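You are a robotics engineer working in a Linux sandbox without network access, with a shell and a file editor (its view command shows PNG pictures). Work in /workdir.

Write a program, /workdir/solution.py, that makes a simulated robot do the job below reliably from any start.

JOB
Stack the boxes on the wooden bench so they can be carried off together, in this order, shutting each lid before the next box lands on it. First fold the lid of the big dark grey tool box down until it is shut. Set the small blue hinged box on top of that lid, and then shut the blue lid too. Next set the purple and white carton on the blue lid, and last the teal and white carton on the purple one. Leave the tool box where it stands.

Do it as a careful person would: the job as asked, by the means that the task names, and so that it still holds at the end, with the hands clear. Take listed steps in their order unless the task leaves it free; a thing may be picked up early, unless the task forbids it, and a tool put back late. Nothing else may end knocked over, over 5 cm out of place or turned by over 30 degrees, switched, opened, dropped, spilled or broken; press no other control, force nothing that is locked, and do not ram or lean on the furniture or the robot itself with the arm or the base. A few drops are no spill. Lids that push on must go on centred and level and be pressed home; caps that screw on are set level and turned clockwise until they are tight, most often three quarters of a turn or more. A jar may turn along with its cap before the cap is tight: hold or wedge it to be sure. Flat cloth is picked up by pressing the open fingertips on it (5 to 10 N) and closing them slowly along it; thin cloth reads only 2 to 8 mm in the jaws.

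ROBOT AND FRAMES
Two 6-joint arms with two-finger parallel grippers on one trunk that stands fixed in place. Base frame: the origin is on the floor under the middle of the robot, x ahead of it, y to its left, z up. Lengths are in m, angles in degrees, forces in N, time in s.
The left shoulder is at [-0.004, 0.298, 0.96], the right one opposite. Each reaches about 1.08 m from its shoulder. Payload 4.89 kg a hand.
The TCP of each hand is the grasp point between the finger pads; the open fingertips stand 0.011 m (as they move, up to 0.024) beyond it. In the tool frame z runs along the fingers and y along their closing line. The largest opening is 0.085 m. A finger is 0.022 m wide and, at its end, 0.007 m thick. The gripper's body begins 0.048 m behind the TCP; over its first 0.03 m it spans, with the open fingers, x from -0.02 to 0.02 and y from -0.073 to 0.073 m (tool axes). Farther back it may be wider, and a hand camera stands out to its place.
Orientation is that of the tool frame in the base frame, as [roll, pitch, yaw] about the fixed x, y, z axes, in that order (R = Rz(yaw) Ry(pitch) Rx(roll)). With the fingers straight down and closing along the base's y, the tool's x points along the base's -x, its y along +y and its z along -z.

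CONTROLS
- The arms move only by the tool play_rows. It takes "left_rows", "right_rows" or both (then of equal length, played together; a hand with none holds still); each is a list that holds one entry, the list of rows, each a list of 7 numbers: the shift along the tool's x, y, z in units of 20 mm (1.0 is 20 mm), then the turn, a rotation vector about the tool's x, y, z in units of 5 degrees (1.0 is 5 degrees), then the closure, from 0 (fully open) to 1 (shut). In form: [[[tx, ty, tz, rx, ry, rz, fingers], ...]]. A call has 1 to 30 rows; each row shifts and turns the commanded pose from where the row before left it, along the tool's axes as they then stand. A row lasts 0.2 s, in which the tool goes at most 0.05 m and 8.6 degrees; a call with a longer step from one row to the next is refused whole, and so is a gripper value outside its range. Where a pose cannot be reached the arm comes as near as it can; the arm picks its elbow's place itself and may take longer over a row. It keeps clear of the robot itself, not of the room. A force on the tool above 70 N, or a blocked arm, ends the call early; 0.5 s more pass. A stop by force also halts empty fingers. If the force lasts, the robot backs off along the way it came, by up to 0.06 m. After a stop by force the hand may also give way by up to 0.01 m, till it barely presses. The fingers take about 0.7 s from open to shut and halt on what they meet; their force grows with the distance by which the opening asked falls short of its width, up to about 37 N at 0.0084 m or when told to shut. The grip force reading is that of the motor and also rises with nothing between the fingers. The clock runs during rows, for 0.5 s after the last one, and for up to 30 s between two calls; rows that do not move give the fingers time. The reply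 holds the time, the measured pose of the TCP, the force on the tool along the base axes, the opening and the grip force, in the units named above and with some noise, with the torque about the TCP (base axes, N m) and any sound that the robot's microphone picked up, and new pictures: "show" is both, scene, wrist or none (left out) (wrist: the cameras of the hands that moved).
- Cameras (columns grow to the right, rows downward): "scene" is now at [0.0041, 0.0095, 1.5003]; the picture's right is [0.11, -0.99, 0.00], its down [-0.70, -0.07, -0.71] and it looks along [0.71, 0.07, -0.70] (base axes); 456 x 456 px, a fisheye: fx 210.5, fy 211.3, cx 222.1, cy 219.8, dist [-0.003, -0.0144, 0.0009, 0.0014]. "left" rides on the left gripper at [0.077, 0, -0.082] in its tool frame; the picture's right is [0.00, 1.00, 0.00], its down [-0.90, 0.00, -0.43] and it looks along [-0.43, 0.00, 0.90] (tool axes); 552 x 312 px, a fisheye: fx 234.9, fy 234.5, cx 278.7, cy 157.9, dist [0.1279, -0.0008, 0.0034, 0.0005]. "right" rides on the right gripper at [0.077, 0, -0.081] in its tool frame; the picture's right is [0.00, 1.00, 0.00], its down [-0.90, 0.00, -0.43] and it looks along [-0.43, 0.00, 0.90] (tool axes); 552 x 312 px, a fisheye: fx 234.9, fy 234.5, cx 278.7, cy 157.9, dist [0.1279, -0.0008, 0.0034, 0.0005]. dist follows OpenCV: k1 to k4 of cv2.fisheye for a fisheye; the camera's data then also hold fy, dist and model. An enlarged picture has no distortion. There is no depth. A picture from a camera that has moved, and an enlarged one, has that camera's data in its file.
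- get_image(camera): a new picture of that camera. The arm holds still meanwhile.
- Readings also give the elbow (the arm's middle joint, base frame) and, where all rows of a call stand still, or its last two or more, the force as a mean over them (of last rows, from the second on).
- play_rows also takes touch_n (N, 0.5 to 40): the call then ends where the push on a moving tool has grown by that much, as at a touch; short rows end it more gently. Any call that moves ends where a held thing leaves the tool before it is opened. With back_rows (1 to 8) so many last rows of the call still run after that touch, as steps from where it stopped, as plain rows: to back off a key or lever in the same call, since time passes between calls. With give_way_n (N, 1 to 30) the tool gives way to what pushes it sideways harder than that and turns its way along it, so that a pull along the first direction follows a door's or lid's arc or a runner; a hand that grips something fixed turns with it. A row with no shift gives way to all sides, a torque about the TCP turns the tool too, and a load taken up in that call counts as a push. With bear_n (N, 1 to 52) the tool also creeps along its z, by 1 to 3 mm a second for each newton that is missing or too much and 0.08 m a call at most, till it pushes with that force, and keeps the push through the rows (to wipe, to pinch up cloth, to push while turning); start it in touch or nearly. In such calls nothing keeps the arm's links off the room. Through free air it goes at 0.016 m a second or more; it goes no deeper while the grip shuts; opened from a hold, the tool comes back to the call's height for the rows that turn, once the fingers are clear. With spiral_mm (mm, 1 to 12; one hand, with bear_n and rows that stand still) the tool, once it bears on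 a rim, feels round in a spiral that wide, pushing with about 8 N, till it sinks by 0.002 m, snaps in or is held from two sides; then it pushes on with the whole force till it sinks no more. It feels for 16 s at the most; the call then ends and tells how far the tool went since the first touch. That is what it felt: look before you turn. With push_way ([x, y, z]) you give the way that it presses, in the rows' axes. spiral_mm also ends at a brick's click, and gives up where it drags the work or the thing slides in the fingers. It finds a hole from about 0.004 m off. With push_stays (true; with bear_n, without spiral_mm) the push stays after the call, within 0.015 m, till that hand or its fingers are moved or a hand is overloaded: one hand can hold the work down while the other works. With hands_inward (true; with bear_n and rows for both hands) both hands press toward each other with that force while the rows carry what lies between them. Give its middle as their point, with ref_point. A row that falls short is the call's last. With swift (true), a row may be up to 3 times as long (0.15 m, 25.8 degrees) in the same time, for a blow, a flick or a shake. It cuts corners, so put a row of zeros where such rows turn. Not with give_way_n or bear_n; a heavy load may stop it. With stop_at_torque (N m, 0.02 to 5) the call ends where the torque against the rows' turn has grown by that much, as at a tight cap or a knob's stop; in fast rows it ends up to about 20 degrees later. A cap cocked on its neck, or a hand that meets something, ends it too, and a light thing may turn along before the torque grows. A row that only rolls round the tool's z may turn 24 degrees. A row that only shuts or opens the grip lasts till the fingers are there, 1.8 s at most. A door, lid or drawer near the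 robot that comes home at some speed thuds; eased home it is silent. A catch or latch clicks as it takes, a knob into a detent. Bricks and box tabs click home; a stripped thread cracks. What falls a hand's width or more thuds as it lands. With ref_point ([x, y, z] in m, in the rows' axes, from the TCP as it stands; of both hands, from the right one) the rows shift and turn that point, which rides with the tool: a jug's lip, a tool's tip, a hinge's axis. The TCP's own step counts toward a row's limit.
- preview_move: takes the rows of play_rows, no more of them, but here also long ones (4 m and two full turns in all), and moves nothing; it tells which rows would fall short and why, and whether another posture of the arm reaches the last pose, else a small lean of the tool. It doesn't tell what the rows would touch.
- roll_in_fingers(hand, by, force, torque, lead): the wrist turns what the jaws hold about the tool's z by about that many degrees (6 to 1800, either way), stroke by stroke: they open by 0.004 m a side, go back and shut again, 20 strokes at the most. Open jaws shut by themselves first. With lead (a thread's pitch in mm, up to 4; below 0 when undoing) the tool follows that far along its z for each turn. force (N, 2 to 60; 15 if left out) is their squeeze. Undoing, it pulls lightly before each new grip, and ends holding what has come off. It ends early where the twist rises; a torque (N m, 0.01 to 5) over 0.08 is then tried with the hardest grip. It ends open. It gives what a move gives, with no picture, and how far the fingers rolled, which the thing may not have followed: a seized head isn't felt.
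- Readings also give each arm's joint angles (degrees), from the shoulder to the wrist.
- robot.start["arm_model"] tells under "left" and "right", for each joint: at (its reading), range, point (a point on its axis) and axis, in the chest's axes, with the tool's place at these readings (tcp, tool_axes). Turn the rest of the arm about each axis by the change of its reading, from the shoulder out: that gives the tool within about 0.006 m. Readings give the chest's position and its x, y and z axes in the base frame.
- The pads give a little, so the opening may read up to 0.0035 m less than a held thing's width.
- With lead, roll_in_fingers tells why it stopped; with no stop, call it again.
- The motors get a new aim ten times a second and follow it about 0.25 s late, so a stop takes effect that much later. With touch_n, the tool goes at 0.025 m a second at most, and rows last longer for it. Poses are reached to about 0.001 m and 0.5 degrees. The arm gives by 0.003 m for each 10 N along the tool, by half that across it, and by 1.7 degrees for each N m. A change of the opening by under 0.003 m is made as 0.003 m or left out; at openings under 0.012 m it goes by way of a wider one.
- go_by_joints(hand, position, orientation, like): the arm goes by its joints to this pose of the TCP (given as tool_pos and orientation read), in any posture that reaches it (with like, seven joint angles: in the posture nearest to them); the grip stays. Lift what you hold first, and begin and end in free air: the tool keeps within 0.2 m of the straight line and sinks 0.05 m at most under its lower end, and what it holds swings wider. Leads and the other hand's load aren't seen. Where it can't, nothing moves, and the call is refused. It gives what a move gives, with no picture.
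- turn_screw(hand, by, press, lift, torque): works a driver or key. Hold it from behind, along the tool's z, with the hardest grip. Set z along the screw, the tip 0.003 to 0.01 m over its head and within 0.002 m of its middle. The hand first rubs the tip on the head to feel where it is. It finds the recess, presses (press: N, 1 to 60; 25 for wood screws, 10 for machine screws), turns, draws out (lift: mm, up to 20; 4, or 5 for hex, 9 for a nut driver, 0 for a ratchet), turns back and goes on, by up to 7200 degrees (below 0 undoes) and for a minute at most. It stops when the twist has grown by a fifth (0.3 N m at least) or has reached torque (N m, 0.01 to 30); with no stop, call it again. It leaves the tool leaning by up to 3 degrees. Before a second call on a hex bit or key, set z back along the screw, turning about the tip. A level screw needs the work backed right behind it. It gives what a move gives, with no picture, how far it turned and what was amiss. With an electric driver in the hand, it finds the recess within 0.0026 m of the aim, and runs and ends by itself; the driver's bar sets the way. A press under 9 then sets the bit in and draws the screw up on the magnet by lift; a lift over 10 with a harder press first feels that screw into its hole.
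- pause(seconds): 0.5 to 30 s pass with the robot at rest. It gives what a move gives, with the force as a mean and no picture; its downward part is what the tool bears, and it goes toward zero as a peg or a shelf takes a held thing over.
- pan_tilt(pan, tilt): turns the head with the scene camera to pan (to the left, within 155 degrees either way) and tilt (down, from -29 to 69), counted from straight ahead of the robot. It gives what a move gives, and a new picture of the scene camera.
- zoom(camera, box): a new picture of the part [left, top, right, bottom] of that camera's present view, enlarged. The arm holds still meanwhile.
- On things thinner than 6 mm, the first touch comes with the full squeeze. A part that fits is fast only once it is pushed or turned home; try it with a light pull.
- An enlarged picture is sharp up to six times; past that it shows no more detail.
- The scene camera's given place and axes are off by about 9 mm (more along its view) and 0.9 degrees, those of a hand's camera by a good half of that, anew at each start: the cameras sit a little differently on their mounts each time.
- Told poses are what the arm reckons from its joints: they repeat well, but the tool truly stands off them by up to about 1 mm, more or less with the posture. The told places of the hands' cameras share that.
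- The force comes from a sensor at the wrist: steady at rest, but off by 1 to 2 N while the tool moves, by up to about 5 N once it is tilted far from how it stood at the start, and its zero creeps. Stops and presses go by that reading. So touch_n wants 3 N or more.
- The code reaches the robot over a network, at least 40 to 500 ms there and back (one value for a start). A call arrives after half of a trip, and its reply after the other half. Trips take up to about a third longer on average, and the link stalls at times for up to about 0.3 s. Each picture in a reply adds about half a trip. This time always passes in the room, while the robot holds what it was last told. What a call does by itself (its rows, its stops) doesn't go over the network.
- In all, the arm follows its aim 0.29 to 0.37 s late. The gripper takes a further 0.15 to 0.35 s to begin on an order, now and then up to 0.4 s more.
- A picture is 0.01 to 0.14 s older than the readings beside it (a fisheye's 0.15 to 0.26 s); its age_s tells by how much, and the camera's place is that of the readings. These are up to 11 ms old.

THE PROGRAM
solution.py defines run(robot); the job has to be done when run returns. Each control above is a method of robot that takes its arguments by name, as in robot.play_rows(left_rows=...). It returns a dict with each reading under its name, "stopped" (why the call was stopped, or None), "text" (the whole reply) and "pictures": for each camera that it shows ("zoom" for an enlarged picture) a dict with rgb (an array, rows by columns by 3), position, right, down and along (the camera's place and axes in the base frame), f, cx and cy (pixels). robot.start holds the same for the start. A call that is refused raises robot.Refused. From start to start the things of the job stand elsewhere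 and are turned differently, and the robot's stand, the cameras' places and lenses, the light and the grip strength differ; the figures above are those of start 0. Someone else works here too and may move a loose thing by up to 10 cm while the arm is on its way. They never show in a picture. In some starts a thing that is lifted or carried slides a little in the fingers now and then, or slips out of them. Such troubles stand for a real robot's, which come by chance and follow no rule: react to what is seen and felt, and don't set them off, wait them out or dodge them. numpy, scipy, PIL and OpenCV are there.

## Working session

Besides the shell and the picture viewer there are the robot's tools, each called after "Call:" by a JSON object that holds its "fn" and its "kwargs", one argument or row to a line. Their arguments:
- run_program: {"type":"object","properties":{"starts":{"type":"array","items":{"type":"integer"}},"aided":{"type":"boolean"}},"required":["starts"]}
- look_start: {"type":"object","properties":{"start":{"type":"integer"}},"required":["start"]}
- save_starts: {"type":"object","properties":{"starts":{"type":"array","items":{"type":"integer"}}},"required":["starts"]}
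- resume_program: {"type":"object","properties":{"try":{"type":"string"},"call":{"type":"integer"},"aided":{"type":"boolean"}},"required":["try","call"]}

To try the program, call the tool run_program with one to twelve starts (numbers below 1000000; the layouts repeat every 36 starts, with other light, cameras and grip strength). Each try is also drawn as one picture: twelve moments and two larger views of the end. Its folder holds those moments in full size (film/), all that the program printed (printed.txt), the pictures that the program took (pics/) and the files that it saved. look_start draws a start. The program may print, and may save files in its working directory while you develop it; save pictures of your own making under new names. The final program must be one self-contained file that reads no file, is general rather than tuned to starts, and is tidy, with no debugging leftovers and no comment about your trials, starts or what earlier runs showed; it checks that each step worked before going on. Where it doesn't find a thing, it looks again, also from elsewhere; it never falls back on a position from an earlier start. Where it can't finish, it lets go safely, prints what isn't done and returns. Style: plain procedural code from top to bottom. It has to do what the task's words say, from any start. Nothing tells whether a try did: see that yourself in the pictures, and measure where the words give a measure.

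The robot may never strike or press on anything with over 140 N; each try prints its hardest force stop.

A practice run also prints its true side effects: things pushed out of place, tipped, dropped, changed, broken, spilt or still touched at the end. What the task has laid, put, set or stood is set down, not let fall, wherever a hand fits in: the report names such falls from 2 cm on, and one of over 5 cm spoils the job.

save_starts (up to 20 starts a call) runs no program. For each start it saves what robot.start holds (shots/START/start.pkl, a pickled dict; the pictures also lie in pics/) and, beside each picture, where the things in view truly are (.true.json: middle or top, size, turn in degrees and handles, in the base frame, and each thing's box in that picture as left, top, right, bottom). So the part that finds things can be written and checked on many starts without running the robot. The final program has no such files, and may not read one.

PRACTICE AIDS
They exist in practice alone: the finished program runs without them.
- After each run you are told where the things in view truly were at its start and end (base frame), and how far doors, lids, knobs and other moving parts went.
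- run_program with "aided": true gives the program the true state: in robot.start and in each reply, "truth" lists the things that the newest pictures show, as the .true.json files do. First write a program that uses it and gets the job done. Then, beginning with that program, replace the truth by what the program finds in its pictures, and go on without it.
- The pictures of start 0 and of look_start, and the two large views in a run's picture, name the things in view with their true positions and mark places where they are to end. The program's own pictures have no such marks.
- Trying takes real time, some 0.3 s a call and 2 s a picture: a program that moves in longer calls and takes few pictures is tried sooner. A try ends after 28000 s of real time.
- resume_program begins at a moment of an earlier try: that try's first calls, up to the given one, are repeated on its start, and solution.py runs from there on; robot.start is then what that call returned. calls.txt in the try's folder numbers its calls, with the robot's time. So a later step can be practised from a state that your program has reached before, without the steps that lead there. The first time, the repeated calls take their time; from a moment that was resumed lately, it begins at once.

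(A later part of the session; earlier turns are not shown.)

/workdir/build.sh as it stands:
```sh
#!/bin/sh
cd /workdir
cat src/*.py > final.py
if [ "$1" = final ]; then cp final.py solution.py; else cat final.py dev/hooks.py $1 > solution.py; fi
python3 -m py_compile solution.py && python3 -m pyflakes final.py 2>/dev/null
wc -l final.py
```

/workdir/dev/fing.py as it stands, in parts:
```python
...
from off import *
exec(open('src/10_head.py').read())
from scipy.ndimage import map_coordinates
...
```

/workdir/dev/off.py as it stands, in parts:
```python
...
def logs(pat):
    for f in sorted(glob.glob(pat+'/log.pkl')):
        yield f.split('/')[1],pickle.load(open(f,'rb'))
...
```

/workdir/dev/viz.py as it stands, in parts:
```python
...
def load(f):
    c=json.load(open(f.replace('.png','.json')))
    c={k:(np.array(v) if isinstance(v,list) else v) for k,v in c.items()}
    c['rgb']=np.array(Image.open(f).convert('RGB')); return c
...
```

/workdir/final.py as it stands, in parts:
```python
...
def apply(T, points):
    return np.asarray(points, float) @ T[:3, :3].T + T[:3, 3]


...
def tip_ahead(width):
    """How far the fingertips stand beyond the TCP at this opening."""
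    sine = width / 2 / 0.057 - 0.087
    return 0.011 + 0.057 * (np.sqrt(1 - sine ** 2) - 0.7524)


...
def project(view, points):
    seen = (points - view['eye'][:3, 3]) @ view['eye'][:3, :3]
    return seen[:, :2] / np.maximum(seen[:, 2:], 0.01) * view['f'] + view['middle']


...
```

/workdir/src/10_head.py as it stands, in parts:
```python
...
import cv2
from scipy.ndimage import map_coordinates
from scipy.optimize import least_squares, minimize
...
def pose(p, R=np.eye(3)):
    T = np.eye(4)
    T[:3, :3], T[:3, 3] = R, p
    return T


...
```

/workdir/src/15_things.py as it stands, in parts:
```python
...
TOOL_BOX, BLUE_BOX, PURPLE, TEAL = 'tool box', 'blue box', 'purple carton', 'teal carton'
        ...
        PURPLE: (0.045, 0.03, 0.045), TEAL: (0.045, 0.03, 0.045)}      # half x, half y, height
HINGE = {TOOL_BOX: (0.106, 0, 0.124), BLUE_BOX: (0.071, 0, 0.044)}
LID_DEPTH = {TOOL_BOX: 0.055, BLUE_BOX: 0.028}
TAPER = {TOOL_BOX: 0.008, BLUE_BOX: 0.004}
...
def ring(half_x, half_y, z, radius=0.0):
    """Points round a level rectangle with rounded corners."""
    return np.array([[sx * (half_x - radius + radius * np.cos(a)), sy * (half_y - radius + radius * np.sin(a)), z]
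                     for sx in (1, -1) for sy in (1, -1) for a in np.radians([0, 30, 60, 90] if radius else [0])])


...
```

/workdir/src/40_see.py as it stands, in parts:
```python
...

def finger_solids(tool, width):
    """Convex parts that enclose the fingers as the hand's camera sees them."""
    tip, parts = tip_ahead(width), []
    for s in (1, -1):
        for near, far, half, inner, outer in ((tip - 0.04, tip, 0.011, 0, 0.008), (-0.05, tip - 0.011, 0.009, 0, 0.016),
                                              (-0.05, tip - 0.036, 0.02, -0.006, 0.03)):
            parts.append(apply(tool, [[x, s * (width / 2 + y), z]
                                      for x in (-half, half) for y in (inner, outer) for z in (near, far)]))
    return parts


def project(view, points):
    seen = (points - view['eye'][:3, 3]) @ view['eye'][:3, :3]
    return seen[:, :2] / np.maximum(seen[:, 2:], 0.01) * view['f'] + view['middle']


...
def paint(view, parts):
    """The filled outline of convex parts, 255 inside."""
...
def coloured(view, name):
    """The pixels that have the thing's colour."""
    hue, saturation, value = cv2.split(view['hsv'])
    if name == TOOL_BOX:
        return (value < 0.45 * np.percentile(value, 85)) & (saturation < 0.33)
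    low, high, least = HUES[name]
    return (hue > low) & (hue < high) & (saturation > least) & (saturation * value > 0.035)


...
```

```bash
cd /workdir; cat src/70_stack.py dev/hooks.py
```

```text
# ---------------------------------------------------------------- stacking

def stack_goals(state, name):
    """Poses on the stack for the thing, the better first."""
    below = ORDER[ORDER.index(name) - 1]
    top = state['at'][below] @ pose(UP * top_of(below))
    if name == BLUE_BOX:
        return [top @ standing(0, -HANDLE[1] - SIZE[name][0] - 0.004, 90, 0)]
    turns = (0, 15, -15, 30, -30) if name == TEAL else (90, 75, 60, 45, 0)
    inward = 0.012 if name == PURPLE else 0
    return [top @ standing(inward, 0, yaw + half, 0) for yaw in turns for half in (0, 180)]


def in_place(state, name):
    """Whether the thing was last seen standing well on the one before it."""
    below = ORDER[ORDER.index(name) - 1]
    T = inverse(state['at'][below] @ pose(UP * top_of(below))) @ state['at'][name]
    x, y, z = T[:3, 3]
    if name == BLUE_BOX:
        return abs(z) < 0.01 and abs(x) < 0.02 and -0.168 < y < -0.149 and abs(wrap(yaw_of(T) - 90)) < 8
    return abs(z) < 0.01 and (np.hypot(x, y) < 0.012 if name == TEAL else -0.008 < x < 0.035 and abs(y) < 0.04)


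def clutter_gap(state, name, poses):
    """How near the thing comes to the tools on the bench at these poses."""
    points = BENCH_GRID[state['clutter'] > 0]
    if not len(points):
        return 1.0
    return gap(np.column_stack([points, np.zeros(len(points))]), [blocks_of(name, T)[0] for T in poses])


def free_spots(state, hand, name, yaws):
    """Free poses on the bench, the nearer first, from which one grip takes the thing to the stack."""
    blocks, box, load = obstacles(state, [name]), state['at'][TOOL_BOX], skin(name, LID_OPEN)
    goals = stack_goals(state, name)
    serving = [grip for grip in grips(name) if any(grip_fits(hand, name, goal, grip, blocks) for goal in goals)][:8]
    places = [apply(box, [x, SIDE[hand] * y, 0]) for x in np.arange(-0.04, 0.15, 0.03) for y in np.arange(0.29, 0.6, 0.03)]
    for x, y, _ in sorted(places, key=lambda p: np.linalg.norm(p - state['at'][name][:3, 3])):
        for yaw in yaws:
            T = standing(x, y, yaw)
            if gap(swept(load, [T]), blocks[1:]) > 0.045 and clutter_gap(state, name, [T]) > 0.03 and all(
                    any(grip_fits(hand, name, near, grip, blocks) for grip in serving)
                    for near in (T, standing(x + 0.012, y, yaw + 12), standing(x + 0.012, y, yaw - 12))):
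                yield T


def take(state, hand, name, grip):
    """Close the hand on the thing. Returns False, with the hand open and clear, where that fails."""
    T, loose = state['at'][name], LOOSE_WIDTH[name]
    travel(state, hand, backed(T @ grip, APPROACH), loose)
    view = look(state, hand, apply(T, np.vstack(solids(name, LID_OPEN)) * [1.4, 1.4, 1]))
    values, quality, _ = fit_thing(state, view, name, coloured(view, name), lambda v: standing(*v, T[2, 3]),
                                   [[*T[:2, 3], yaw_of(T)]], [0.006, 0.006, 4])
    now = standing(*values, T[2, 3])
    distance, angle = difference(T, now)
    if quality < 0.75 or distance > 0.012 or angle > 8:
        return False
    if name != BLUE_BOX and joints_for(hand, now @ grip) is not None:
        T = state['at'][name] = now
    slide(state, hand, backed(T @ grip, APPROACH - 0.01))
    slide(state, hand, T @ grip, step=0.005, touch_n=5)
    if difference(state['aim'][hand], T @ grip)[0] < 0.008:
        rest(state, hand, 0 if name == BLUE_BOX else HELD_WIDTH[name] - 0.003, 5)
        if holding(state, hand, name):
            return True
    let_go(state, hand, name)
    return False


def holding(state, hand, name):
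    width = opening(state, hand)
    if name == BLUE_BOX:
        return 0.0008 < width < 0.012
    return abs(width - HELD_WIDTH[name]) < 0.005 and state['reply'][hand + '_grasp_force'] > 4


def let_go(state, hand, name):
    rest(state, hand, LOOSE_WIDTH[name], 4)
    slide(state, hand, backed(state['aim'][hand], APPROACH), step=0.01)


def grip_seen(state, hand, name, grip):
    """The grip as the hand's camera shows it, or None where the thing is not in the hand."""
    view = look(state, hand, apply(state['aim'][hand] @ inverse(grip), np.vstack(solids(name, LID_OPEN)) * 1.2))
    tool = measured(state, hand)

    def place(v):
        return tool @ pose([v[0], 0, v[1]], turn('y', v[2]) @ turn('x', v[3] * (name == BLUE_BOX))) @ inverse(grip)

    values, quality, _ = fit_thing(state, view, name, coloured(view, name), place,
                                   [[0, 0, pitch, 0] for pitch in (0, -12, 12)], [0.005, 0.005, 5, 3])
    return inverse(place(values)) @ tool if quality > 0.7 else None


def carry(state, hand, name, goal, grip, path):
    """Take the thing to the goal and set it down there. Its pose is then noted, but not yet measured."""
    if not take(state, hand, name, grip):
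        return
    stopped = slide(state, hand, *[T @ grip for T in path], step=0.026)
    if not stopped:
        grip_seen(state, hand, name, grip)
        slide(state, hand, shifted(goal @ grip, UP * 0.012), step=0.006)
        slide(state, hand, shifted(goal @ grip, UP * -0.012), step=0.002, touch_n=4)
    state['at'][name] = goal
    let_go(state, hand, name)


def drag(state, hand, name):
    """Draw a carton that cannot be gripped into the open, with the fingertips on its top."""
    T, load = state['at'][name], skin(name)
    blocks, own = obstacles(state, [name]), blocks_of(name, T)
    touches = list(fingertip_poses(hand, apply(T, UP * top_of(name)), blocks, own))
    room = min(0.02, gap(swept(load, [T]), blocks[1:]) - 0.002), min(0.015, clutter_gap(state, name, [T]) - 0.004)
    for goal in itertools.islice(free_spots(state, hand, name, [yaw_of(T)]), 12):
        shift = goal[:3, 3] - T[:3, 3]
        for via in (shift * k for k in ([0.5, 0.5, 0], [0.2, 0.6, 0], [0, 0.6, 0], [0, 1, 0], [0.6, 0, 0], [1, 0, 0])):
            path = through([T, shifted(T, via), goal], 0.008)
            if gap(swept(load, path), blocks[1:]) < room[0] or clutter_gap(state, name, path) < room[1]:
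                continue
            for touch in touches:
                tools = [step @ inverse(T) @ touch for step in path]
                if clearance(hand, tools[::2], 0, blocks) > 0.005:
                    travel(state, hand, shifted(touch, UP * 0.03), 0)
                    if slide(state, hand, shifted(touch, UP * -0.006), step=0.003, touch_n=3):
                        offset = state['aim'][hand][:3, 3] - touch[:3, 3]
                        play(state, hand, [shifted(tool, offset) for tool in tools], bear_n=5,
                             push_way=[float(v) for v in -touch[2, :3]])
                        state['at'][name] = goal
                    state['aim'][hand] = measured(state, hand)
                    slide(state, hand, shifted(state['aim'][hand], UP * 0.03))
                    return
    raise Unfinished('the %s can neither be gripped nor drawn out' % name)


def stack(state, name):
    """Put the thing on the one before it, by way of a better place on the bench if need be."""
    hand = nearer_hand(state, name) if name in state['at'] else 'left'
    for attempt in range(9):
        find(state, hand, name)
        if in_place(state, name):
            return
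        hand = nearer_hand(state, name)
        use(state, hand)
        T, blocks = state['at'][name], obstacles(state, [name])
        plan = plan_carry(hand, name, T, stack_goals(state, name), blocks)
        if plan is None:
            yaws = sorted(range(0, 360, 20), key=lambda yaw: abs(wrap(yaw - yaw_of(T))))
            plan = plan_carry(hand, name, T, itertools.islice(free_spots(state, hand, name, yaws), 60), blocks)
        if plan:
            carry(state, hand, name, *plan)
        elif name != BLUE_BOX:
            drag(state, hand, name)
        else:
            break
    raise Unfinished('the %s could not be put in its place' % name)


def first_state(robot):
    pictures = robot.start['pictures']
    state = {'robot': robot, 'reply': robot.start, 'heard': '', 'done': [], 'at': {},
             'lid': {TOOL_BOX: LID_OPEN, BLUE_BOX: LID_OPEN}, 'clutter': np.zeros(len(BENCH_GRID), np.uint8),
             'furniture': [BENCH, block(np.eye(4), [0.92, -0.9, 0], [1.6, 1.5, 1.27])],
             'lens': dict(pictures), 'correction': {camera: np.eye(4) for camera in pictures}}
    state['aim'] = {hand: measured(state, hand) for hand in SIDE}
    state['width'] = {hand: OPEN for hand in SIDE}
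    state['seat'] = {hand: inverse(state['aim'][hand]) @ camera_pose(pictures[hand]) for hand in SIDE}
    return state


def run(robot):
    state = first_state(robot)
    try:
        survey(state)
        shut_tool_box(state)
        stack(state, BLUE_BOX)
        shut_blue_box(state)
        for name in (PURPLE, TEAL):
            stack(state, name)
            state['done'].append(name)
        for hand in SIDE:
            park(state, hand)
        print('done')
    except Unfinished as why:
        print('Not done:', why)


# ================= development hooks (not part of the final program)
import pickle, time as _time, traceback
LOG = []
TRUTH = {}
NAME = {PURPLE: 'staple carton', TEAL: 'anchor carton', BLUE_BOX: 'lunch box', TOOL_BOX: 'tool box'}
_S = {}
def _note(reply):
    for t in reply.get('truth') or []:
        TRUTH[t['name']] = t
class _Robot:
    def __init__(self, robot): self.r = robot; self.start = robot.start; self.Refused = robot.Refused; self.n = 0; _note(robot.start)
    def __getattr__(self, k):
        f = getattr(self.r, k)
        def g(**kw):
            reply = f(**kw); _note(reply); self.n += 1
            if k == 'play_rows' and reply['stopped'] and 'changed by as much' not in reply['stopped']: _p('   STOP', reply['stopped'][:150])
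            heard = [l for l in reply['text'].split('\n') if l.startswith('heard')]
            if heard: _p('   ', heard)
            return reply
        return g
_out = open('trace.txt', 'w')
def _p(*a):
    s = _S.get('state')
    print('%3d %5.0f' % (s['robot'].n, s['reply']['time']) if s else '', *a, file=_out, flush=True)
def _true(name):
    t = TRUTH.get(NAME[name])
    if t is None: return None
    return np.array([*t['centre'][:2], t['foot_top_z'][0], t['yaw'] + (90 if name in HINGE else 0), t['tilt']])
def _err(name, T):
    t = _true(name)
    if T is None: return 'none'
    s = '(%.3f %.3f %.3f %.0f)' % (*T[:3, 3], yaw_of(T))
    tilt = np.degrees(np.arccos(min(1, T[2, 2])))
    mid = apply(T, UP * SIZE[name][2] / 2)
    if t is not None: s += ' err %.1f %.1f %.1f yaw %.1f tilt %.0f/%d' % (*((mid[:2] - t[:2]) * 1000), (mid[2] - TRUTH[NAME[name]]['centre'][2]) * 1000, wrap(yaw_of(T) - t[3]), tilt, t[4])
    return s
def _wrap(fname, after):
    f = globals()[fname]
    def g(*a, **kw):
        t0 = _time.process_time(); r = f(*a, **kw); after(r, _time.process_time() - t0, *a, **kw); return r
    globals()[fname] = g
def _keep(r, dt, state, camera, points):
    LOG.append({'n': state['robot'].n, 'camera': camera, 'view': {k: v for k, v in r.items() if k not in ('hsv', 'rgb')}, 'jpg': cv2.imencode('.png', r['rgb'])[1], 'truth': {k: dict(v) for k, v in TRUTH.items()},
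                'at': dict(state['at']), 'lid': dict(state['lid']), 'tool': None if camera == 'scene' else measured(state, camera), 'by': traceback.extract_stack()[-3].name})
_wrap('look', _keep)
def _fit(r, dt, view, mask, hidden, parts, place, *a, **k):
    by = [f.name for f in traceback.extract_stack()]
    LOG[-1].setdefault('fits', []).append((place(r[0]), parts, r[1], r[2]))
    if 'search' not in by: _p('   fit', [b for b in by if b not in ('g', 'fit_thing', '_fit')][-1], np.round(r[0], 4), 'q %.2f s %.2f' % r[1:])
_wrap('fit', _fit)
_wrap('search', lambda r, dt, s, v, n: r[0] is not None and _p('   search', n, _err(n, r[0]), 'q %.2f s %.2f %.1fs' % (r[1], r[2], dt)))
_wrap('calibrate', lambda r, dt, s, h: _p('calibrate', h, np.round(s['correction'][h][:3, 3] * 1000, 1)))
_wrap('inspect', lambda r, dt, s, h, n: _p('inspect', h, n, r))
_wrap('find_handle', lambda r, dt, s, h: _p('handle', r, _err(TOOL_BOX, s['at'][TOOL_BOX])))
_wrap('press_lid', lambda r, dt, s, h, n, x, y: _p('press', n, r, [t['now'] for k, t in TRUTH.items() if 'lid' in k]))
_wrap('fold_tool_lid', lambda r, dt, s: _p('fold tool', r, _err(TOOL_BOX, s['at'][TOOL_BOX]), [t['now'] for k, t in TRUTH.items() if 'lid' in k]))
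_wrap('fold_blue_lid', lambda r, dt, s: _p('fold blue', _err(BLUE_BOX, s['at'][BLUE_BOX]), [t['now'] for k, t in TRUTH.items() if 'lid' in k]))
_wrap('plan_carry', lambda r, dt, h, n, *a: _p('plan', h, n, r and ('goal (%.3f %.3f %.3f %.0f) grip (%.2f %.2f) lean %.0f' % (*r[0][:3, 3], yaw_of(r[0]), *r[1][:2, 3], np.degrees(np.arccos(-r[1][2, 2])))), '%.1fs' % dt))
_wrap('take', lambda r, dt, s, h, n, g: _p('take', n, r, 'w', opening(s, h), s['reply'][h + '_grasp_force'], _err(n, measured(s, h) @ inverse(g))))
_wrap('grip_seen', lambda r, dt, s, h, n, g: _p('in hand', 'w', opening(s, h), s['reply'][h + '_grasp_force'], 'nominal', _err(n, measured(s, h) @ inverse(g)), '| seen', _err(n, None if r is None else measured(s, h) @ inverse(r))))
_wrap('carry', lambda r, dt, s, h, n, *a: _p('carried', n, _err(n, s['at'][n])))
_wrap('drag', lambda r, dt, s, h, n: _p('dragged', n, _err(n, s['at'][n]), '%.1fs' % dt))
_wrap('survey', lambda r, dt, s: _p('survey', [(n, _err(n, T)) for n, T in s['at'].items()], 'scene', np.round(s['correction']['scene'][:3, 3] * 1000)))
def _first(r, dt, robot): _S['state'] = r
_wrap('first_state', _first)
_run = run
def run(robot):
    try:
        _run(_Robot(robot))
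    finally:
        s = _S['state']
        _p('end', [(n, _true(n)) for n in ORDER])
        pickle.dump(LOG, open('log.pkl', 'wb')); pickle.dump({k: v for k, v in s.items() if k not in ('robot', 'reply')}, open('state.pkl', 'wb'))
```

```bash
cd /workdir; cat > dev/lv.py <<'E'
"""python3 dev/lv.py run out cols size n1 n2 ... (call numbers or 'by' names); draws logged views with fits"""
import sys, pickle, glob, cv2, numpy as np
sys.path.insert(0, '/workdir')
import final as F
run, out, cols, size = sys.argv[1], sys.argv[2], int(sys.argv[3]), int(sys.argv[4])
d = sorted(glob.glob('/workdir/runs/%s*' % run))[0]
LOG = pickle.load(open(d + '/log.pkl', 'rb'))
want = sys.argv[5:]
ims = []
for e in LOG:
    if want and str(e['n']) not in want and e['by'] not in want: continue
    rgb = cv2.imdecode(e['jpg'], 1).copy(); v = dict(e['view'], rgb=rgb)
    for T, parts, q, s in e.get('fits', []):
        for p in parts:
            c = cv2.convexHull(np.clip(F.project(v, F.apply(T, p)), -5000, 5000).astype(np.int32))
            cv2.polylines(rgb, [c], True, (255, 0, 0) if q > 0.6 else (255, 255, 0), 1)
    im = cv2.resize(rgb, (size, size), interpolation=cv2.INTER_AREA)
    cv2.putText(im, '%d %s %s %s' % (e['n'], e['camera'], e['by'], ' '.join('%.2f' % f[2] for f in e.get('fits', [])[:4])), (3, 14), 0, 0.45, (255, 0, 255), 1)
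    ims.append(im)
while len(ims) % cols: ims.append(np.zeros_like(ims[0]))
M = np.vstack([np.hstack(ims[i:i + cols]) for i in range(0, len(ims), cols)])
cv2.imwrite(out, M[..., ::-1]); print(M.shape)
E
python3 dev/lv.py 013_start2 /tmp/a.png 2 552 56 61 43 51
```

```text
(1104, 1104, 3)
```

View /tmp/a.png

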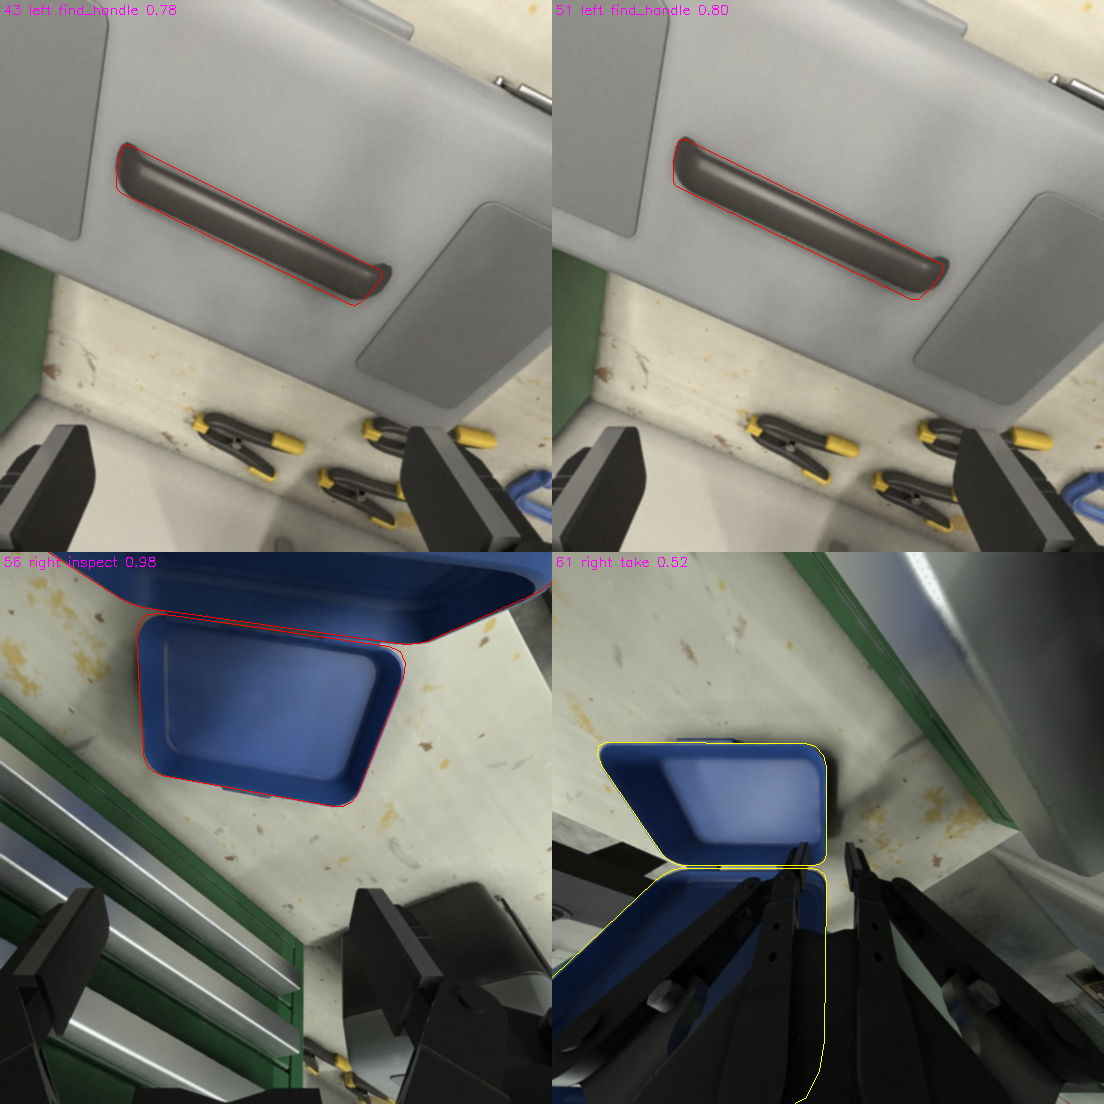

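```bash
cd /workdir; python3 - <<'E'
import re
p='src/40_see.py'; s=open(p).read()
old=s[s.index('def finger_solids'):s.index('def project')]
new='''def finger_solids(tool, width):
    """Convex parts that enclose the gripper as the hand's camera sees it."""
    tip, parts = tip_ahead(width), [np.vstack([ring(0.022, 0.07, -0.048), ring(0.038, 0.07, -0.08)])]
    for s in (1, -1):
        for near, far, half, inner, outer in ((tip - 0.04, tip, 0.011, 0, 0.008), (-0.05, tip - 0.011, 0.009, 0, 0.016),
                                              (-0.05, tip - 0.036, 0.02, -0.006, 0.03)):
            parts.append([[x, s * (width / 2 + y), z] for x in (-half, half) for y in (inner, outer) for z in (near, far)])
        parts.append(parts[-1] + [[x, s * y, -0.055] for x in (-0.02, 0.02) for y in (0.01, 0.073)])
    return [apply(tool, points) for points in parts]


'''
s=s.replace(old,new)
old='''    return (hue > low) & (hue < high) & (saturation > least) & (saturation * value > 0.035)
'''
new='''    mask = (hue > low) & (hue < high) & (saturation > least) & (saturation * value > 0.035)
    return binary_fill_holes(mask) if name == BLUE_BOX else mask
'''
s=s.replace(old,new); open(p,'w').write(s)
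p='src/10_head.py'; s=open(p).read()
s=s.replace('import map_coordinates','import binary_fill_holes, map_coordinates'); open(p,'w').write(s)
E
./build.sh; python3 - <<'E'
import sys,pickle,cv2,numpy as np
sys.path.insert(0,'/workdir'); import final as F
LOG=pickle.load(open('/workdir/runs/013_start2/log.pkl','rb'))
ims=[]
for e in LOG:
    if e['n'] in (56,61):
        rgb=cv2.imdecode(e['jpg'],1); v=dict(e['view'],rgb=rgb)
        m=F.paint(v,F.finger_solids(e['tool'],0.085 if e['n']==56 else 0.035))>0
        im=(np.sqrt(rgb/255.)*255).astype(np.uint8); c,_=cv2.findContours(m.astype(np.uint8),cv2.RETR_LIST,1); cv2.drawContours(im,c,-1,(255,0,0),1); ims.append(im)
cv2.imwrite('/tmp/a.png',np.hstack(ims)[...,::-1])
E
```

```text
1184 final.py
```

View /tmp/a.png

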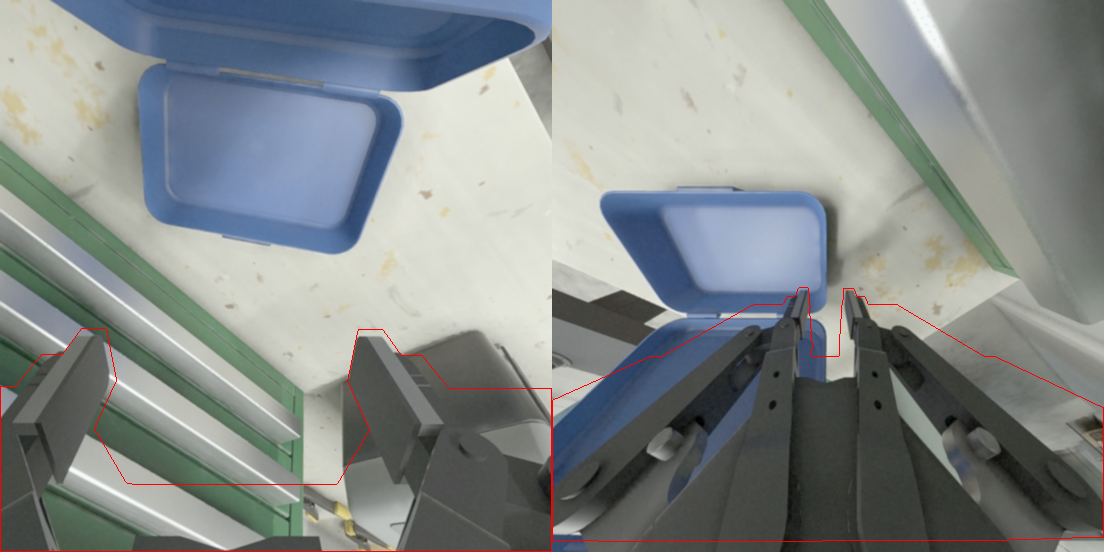

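Call:
{"fn": "run_program", "kwargs": {
  "starts": [2],
  "aided": true
}}

```text
start 2: the program ran to its end; ended at 359 s after 175 calls; force stops 0; side effects: none; picture: runs/014_start2/film.png
truly, at the start (base frame, m): second tool box lid middle [0.961, 0.1, 1.117], turned to 105.0 degrees (shut 0.0, open 105.0); lunch box middle [0.744, -0.411, 0.921], turned 128.0 degrees; lunch box lid middle [0.656, -0.48, 1.01], turned to 105.0 degrees (shut 0.0, open 105.0); staple carton middle [0.637, 0.391, 0.922], turned 162.0 degrees; anchor carton middle [0.68, 0.546, 0.922], turned 13.0 degrees
truly, at the end (base frame, m): second tool box lid middle [0.785, 0.1, 1.067], turned to -0.0 degrees (shut 0.0, open 105.0); lunch box middle [0.78, -0.06, 1.101], turned -3.0 degrees; lunch box lid middle [0.78, -0.063, 1.146], turned to -0.0 degrees (shut 0.0, open 105.0); staple carton middle [0.785, -0.05, 1.176], turned 176.0 degrees; anchor carton middle [0.785, -0.05, 1.221], turned 176.0 degrees
truly, parts that move: second tool box lid turns from 0 (shut) to 105 (open) degrees: 105 at the start, -0 to 105 on the way, -0 at the end; lunch box lid turns from 0 (shut) to 105 (open) degrees: 105 at the start, -0 to 105 on the way, -0 at the end; key blank drawer slides from 0 (shut) to 160 (open) mm: -0 at the start, -0 to -0 on the way, -0 at the end; cord cleat drawer slides from 0 (shut) to 160 (open) mm: 0 at the start, 0 to 0 on the way, 0 at the end; mending plate drawer slides from 0 (shut) to 160 (open) mm: -0 at the start, -0 to -0 on the way, -0 at the end; closet rod socket drawer slides from 0 (shut) to 160 (open) mm: 0 at the start, 0 to 0 on the way, 0 at the end; stair button drawer slides from 0 (shut) to 160 (open)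 mm: 0 at the start, 0 to 0 on the way, 0 at the end; top fitting chest drawer slides from 0 (shut) to 215 (open) mm: 0 at the start, 0 to 0 on the way, -0 at the end
done
```

```bash
cd /workdir; tail -n +22 runs/014_start2/trace.txt | cut -c1-230
```

```text
 56   106    search blue box (0.743 -0.414 0.900 -142) err -0.7 -3.4 0.5 yaw -0.2 tilt 0/0 q 0.98 s 0.74 0.2s
 56   106 inspect right blue box True
 56   106 plan right blue box goal (0.784 -0.059 1.079 89) grip (0.02 0.10) lean 0 0.1s
 60   115    fit take [   0.7461   -0.4103 -142.2399] q 0.94 s 0.44
 63   121 take blue box True w 0.0051 39.6 (0.743 -0.415 0.904 -142) err -3.3 -0.4 3.3 yaw -0.1 tilt 1/1
 67   132    fit grip_seen [ 4.4000e-03 -9.0000e-04  6.0970e-01 -8.0104e+00] q 0.95 s 0.41
 67   132 in hand w 0.0029 37.1 nominal (0.784 -0.060 1.107 88) err 4.1 3.0 13.6 yaw 0.5 tilt 0/8 | seen (0.777 -0.065 1.094 88) err 0.3 -1.7 0.6 yaw 0.5 tilt 8/8
 71   141 carried blue box (0.784 -0.059 1.079 89) err 0.5 1.8 -0.5 yaw 0.8 tilt 0/0
 75   146    search blue box (0.786 -0.062 1.079 88) err 3.3 -1.3 -0.5 yaw 0.2 tilt 0/0 q 0.98 s 0.87 0.3s
 75   146    search teal carton (0.683 0.544 0.900 14) err 2.8 -1.8 0.5 yaw 1.0 tilt 0/0 q 0.84 s 0.66 0.3s
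 75   146 inspect right blue box True
 80   166 fold blue (0.786 -0.062 1.079 88) err 5.3 -2.3 -0.5 yaw 1.2 tilt 0/0 [-0.0, 2.6]
 84   176    search blue box (0.785 -0.060 1.079 86) err 4.5 -0.4 -0.5 yaw -0.7 tilt 0/0 q 0.97 s 1.00 0.3s
 84   176    search teal carton (0.683 0.546 0.900 16) err 2.7 -0.4 0.5 yaw 3.3 tilt 0/0 q 1.00 s 0.33 0.3s
 84   176 inspect right blue box True
 88   185     ['heard: click']
 91   192 press blue box True [-0.0, -0.0]
 94   198    search blue box (0.784 -0.061 1.079 86) err 4.5 -1.1 -0.5 yaw -0.6 tilt 0/0 q 0.96 s 1.00 0.3s
 94   198    search teal carton (0.683 0.545 0.900 14) err 3.4 -0.9 0.5 yaw 1.4 tilt 0/0 q 1.00 s 0.54 0.2s
 94   198 inspect right blue box True
100   211    search purple carton (0.637 0.390 0.900 162) err -0.3 -1.0 0.5 yaw -0.1 tilt 0/0 q 0.91 s 1.00 0.2s
100   211    search teal carton (0.681 0.546 0.900 13) err 1.3 -0.1 0.5 yaw -0.0 tilt 0/0 q 0.73 s 0.79 0.1s
100   211 inspect left purple carton True
100   211 plan left purple carton goal (0.785 -0.049 1.151 176) grip (0.00 0.00) lean 25 0.1s
104   218    fit take [  0.6363   0.3902 161.3479] q 0.96 s 1.00
107   224 take purple carton True w 0.0592 14.5 (0.636 0.391 0.900 161) err -0.8 -0.2 -0.5 yaw -0.5 tilt 0/0
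112   240    fit grip_seen [-3.7000e-03  7.3000e-03  2.9960e-01  4.8537e+00] q 0.99 s 0.90
112   240 in hand w 0.0592 14.2 nominal (0.784 -0.050 1.181 176) err -0.1 -0.3 5.2 yaw 0.3 tilt 0/1 | seen (0.784 -0.050 1.173 176) err -0.3 -0.3 -3.0 yaw 0.3 tilt 0/1
116   247 carried purple carton (0.785 -0.049 1.151 176) err 0.2 0.9 -2.5 yaw 0.4 tilt 0/0
120   259    search purple carton (0.785 -0.051 1.151 176) err 0.3 -1.2 -2.5 yaw 0.2 tilt 0/0 q 0.95 s 1.00 0.4s
120   259 inspect left purple carton True
123   264    search teal carton (0.681 0.546 0.900 13) err 0.7 0.2 0.5 yaw -0.3 tilt 0/0 q 0.93 s 1.00 0.2s
123   264 inspect left teal carton True
123   264 plan left teal carton goal (0.785 -0.051 1.196 176) grip (0.00 0.00) lean 30 0.1s
127   269    fit take [ 0.7603  0.5212 12.0398] q 0.99 s 0.33
127   269 take teal carton False w 0.08 0.0 (0.707 0.552 0.948 12) err -50.3 29.3 48.8 yaw -0.7 tilt 0/0
127   269 carried teal carton (0.681 0.546 0.900 13) err -76.3 23.2 0.5 yaw -0.3 tilt 0/0
130   273    search teal carton (0.757 0.523 0.900 12) err 0.5 0.1 0.5 yaw -0.9 tilt 0/0 q 0.90 s 1.00 0.2s
130   273 inspect left teal carton True
130   273 plan left teal carton goal (0.785 -0.051 1.196 -4) grip (-0.00 0.00) lean 30 0.0s
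133   276    fit take [ 0.7573  0.5232 11.8414] q 0.80 s 1.00
136   282 take teal carton True w 0.0595 11.5 (0.756 0.523 0.901 12) err -0.7 0.3 1.5 yaw -1.2 tilt 0/0
137   282    STOP stopped in row 5 (left hand): the held thing left the tool; the commanded pose is now the measured one
139   287 carried teal carton (0.785 -0.051 1.196 -4) err 29.3 -574.2 296.5 yaw -14.8 tilt 0/0
148   300 inspect left teal carton False
152   306    search teal carton (0.752 0.519 0.900 14) err -3.9 -4.4 0.5 yaw 2.8 tilt 0/0 q 0.72 s 1.00 0.1s
152   306    search teal carton (0.755 0.519 0.900 13) err -1.4 -3.9 0.5 yaw 1.9 tilt 0/0 q 0.71 s 1.00 0.2s
155   311    search teal carton (0.756 0.523 0.900 11) err 0.4 -0.4 0.5 yaw -0.2 tilt 0/0 q 0.93 s 1.00 0.2s
155   311 inspect left teal carton True
155   311 plan left teal carton goal (0.785 -0.051 1.196 176) grip (0.00 0.00) lean 30 0.1s
158   315    fit take [ 0.7547  0.5227 11.1169] q 0.97 s 1.00
161   321 take teal carton True w 0.0592 10.9 (0.755 0.524 0.901 11) err -1.3 -0.2 0.1 yaw 0.0 tilt 0/0
165   331    fit grip_seen [-2.3000e-03  1.9000e-03 -1.2571e+00 -1.9569e+00] q 0.99 s 0.85
165   331 in hand w 0.0592 10.8 nominal (0.786 -0.050 1.227 176) err 0.8 0.2 0.4 yaw 0.1 tilt 0/0 | seen (0.784 -0.050 1.224 176) err -0.6 0.3 -2.4 yaw 0.1 tilt 1/0
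169   339 carried teal carton (0.785 -0.051 1.196 176) err 0.3 -1.2 -2.5 yaw 0.2 tilt 0/0
173   351    search teal carton (0.786 -0.051 1.196 176) err 1.1 -0.7 -2.5 yaw -0.1 tilt 0/0 q 0.96 s 1.00 0.6s
173   351 inspect left teal carton True
175   359 end [('tool box', array([0.786, 0.1  , 0.9  , 0.   , 0.   ])), ('blue box', array([ 7.800e-01, -6.000e-02,  1.079e+00,  8.700e+01,  0.000e+00])), ('purple carton', array([ 7.850e-01, -5.000e-02,  1.154e+00,  1.760e+02,  
```

View /workdir/runs/014_start2/film.png

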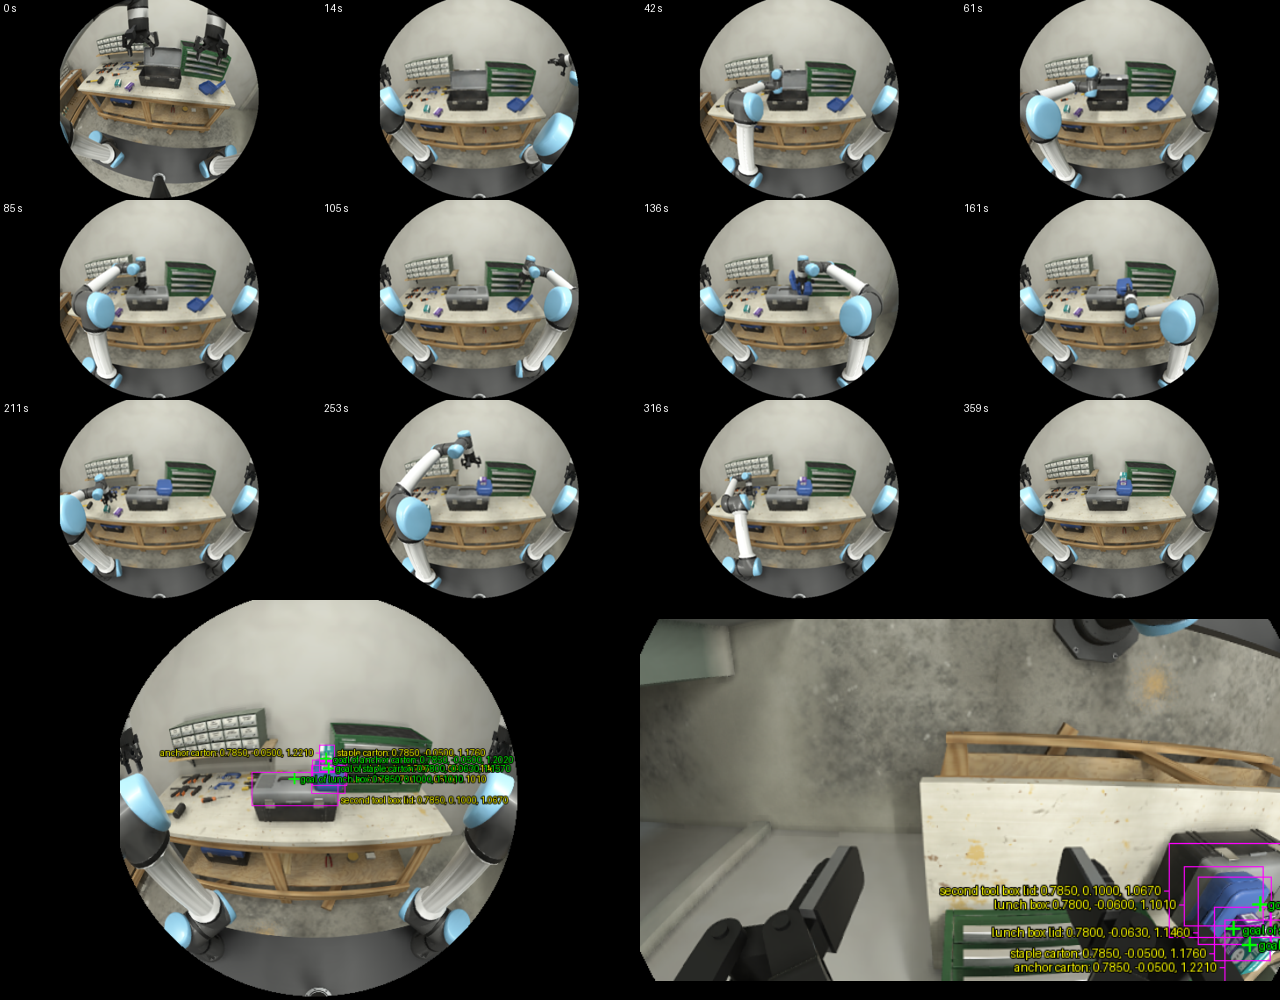

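```bash
cd /workdir; python3 - <<'E'
import pickle
LOG=pickle.load(open('/workdir/runs/014_start2/log.pkl','rb'))
print([(e['n'],e['by']) for e in LOG])
for k in ('lunch box','lunch box lid','staple carton'): print(LOG[-1]['truth'][k])
E
python3 dev/lv.py 014_start2 /tmp/a.png 4 380 67 75 84 94 104 112 120 173
```

```text
[(4, 'calibrate'), (8, 'calibrate'), (10, 'head_views'), (11, 'head_views'), (12, 'head_views'), (15, 'inspect'), (43, 'find_handle'), (51, 'find_handle'), (56, 'inspect'), (60, 'take'), (67, 'grip_seen'), (75, 'inspect'), (84, 'inspect'), (94, 'inspect'), (100, 'inspect'), (104, 'take'), (112, 'grip_seen'), (120, 'inspect'), (123, 'inspect'), (127, 'take'), (130, 'inspect'), (133, 'take'), (142, 'inspect'), (145, 'inspect'), (148, 'inspect'), (150, 'head_views'), (151, 'head_views'), (152, 'head_views'), (155, 'inspect'), (158, 'take'), (165, 'grip_seen'), (173, 'inspect')]
{'name': 'lunch box', 'centre': [0.78, -0.06, 1.101], 'size': [0.21, 0.138, 0.043], 'yaw': -3.0, 'tilt': 0, 'foot_top_z': [1.079, 1.123]}
{'name': 'lunch box lid', 'centre': [0.78, -0.063, 1.146], 'handles': [[0.776, -0.132, 1.13]], 'moves': 'turns', 'axis': [-1.0, 0.06, 0.0], 'pivot': [0.784, 0.011, 1.124], 'now': -0.0, 'shut_open': [0.0, 105.0]}
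{'name': 'staple carton', 'centre': [0.785, -0.05, 1.176], 'size': [0.09, 0.06, 0.045], 'yaw': 176.0, 'tilt': 0, 'foot_top_z': [1.154, 1.199]}
(760, 1520, 3)
```

View /tmp/a.png

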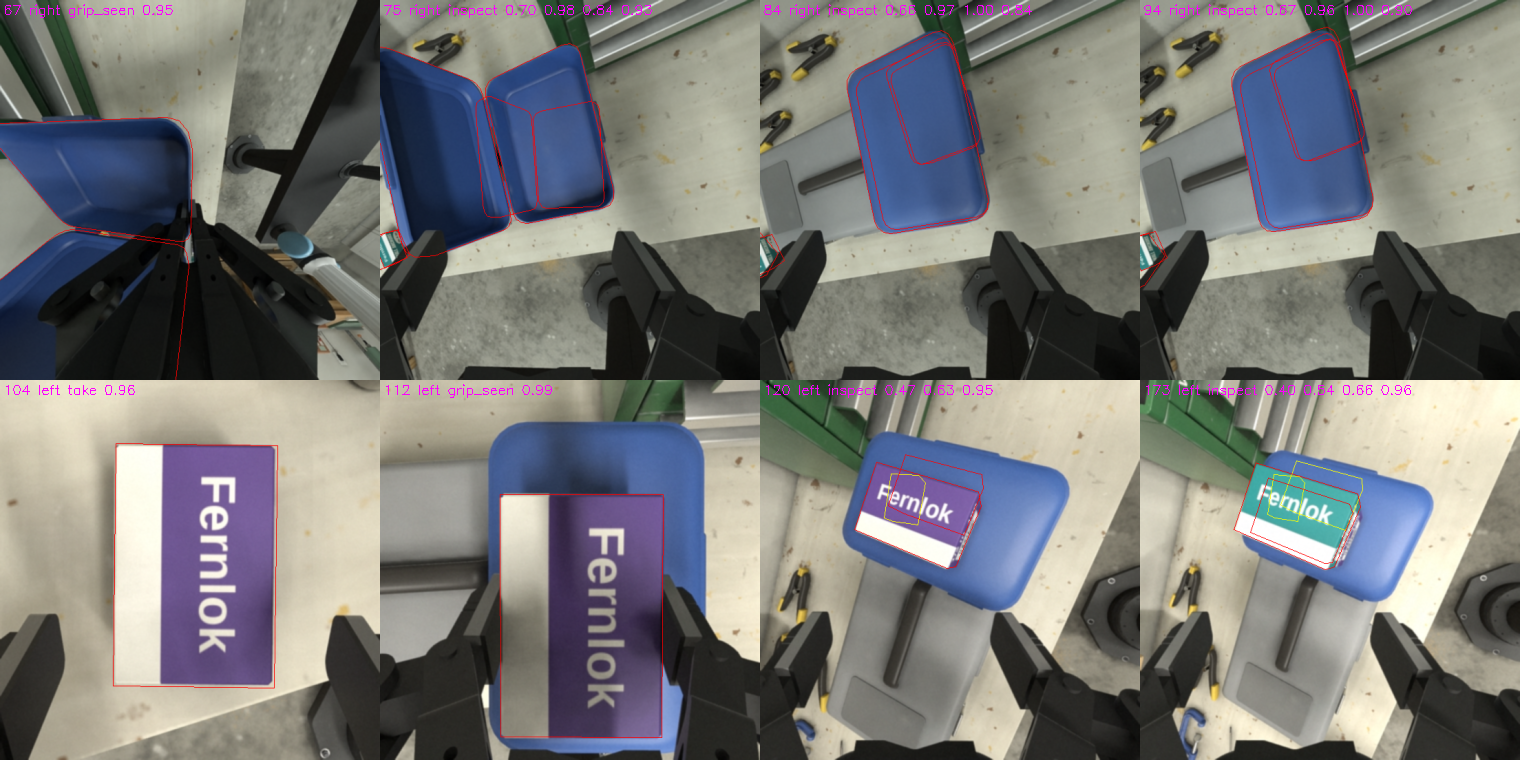

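```bash
cd /workdir; sed -i 's/BLUE_BOX: (0.071, 0, 0.044)}/BLUE_BOX: (0.071, 0, 0.045)}/; s/LID_DEPTH = {TOOL_BOX: 0.055, BLUE_BOX: 0.028}/LID_DEPTH = {TOOL_BOX: 0.055, BLUE_BOX: 0.03}/' src/15_things.py; ./build.sh
cat > dev/tr.sh <<'E'
#!/bin/sh
# short trace: dev/tr.sh 015_start3
grep -v -e '   search' -e ' fit ' -e calibrate -e 'inspect .* True' -e 'heard: click' /workdir/runs/$1*/trace.txt | grep -v ' survey' | grep -v ' end ' | sed 's/ carton//g; s/; the commanded pose.*//' | cut -c1-${2:-170}
E
chmod +x dev/tr.sh
```

```text
1184 final.py
```

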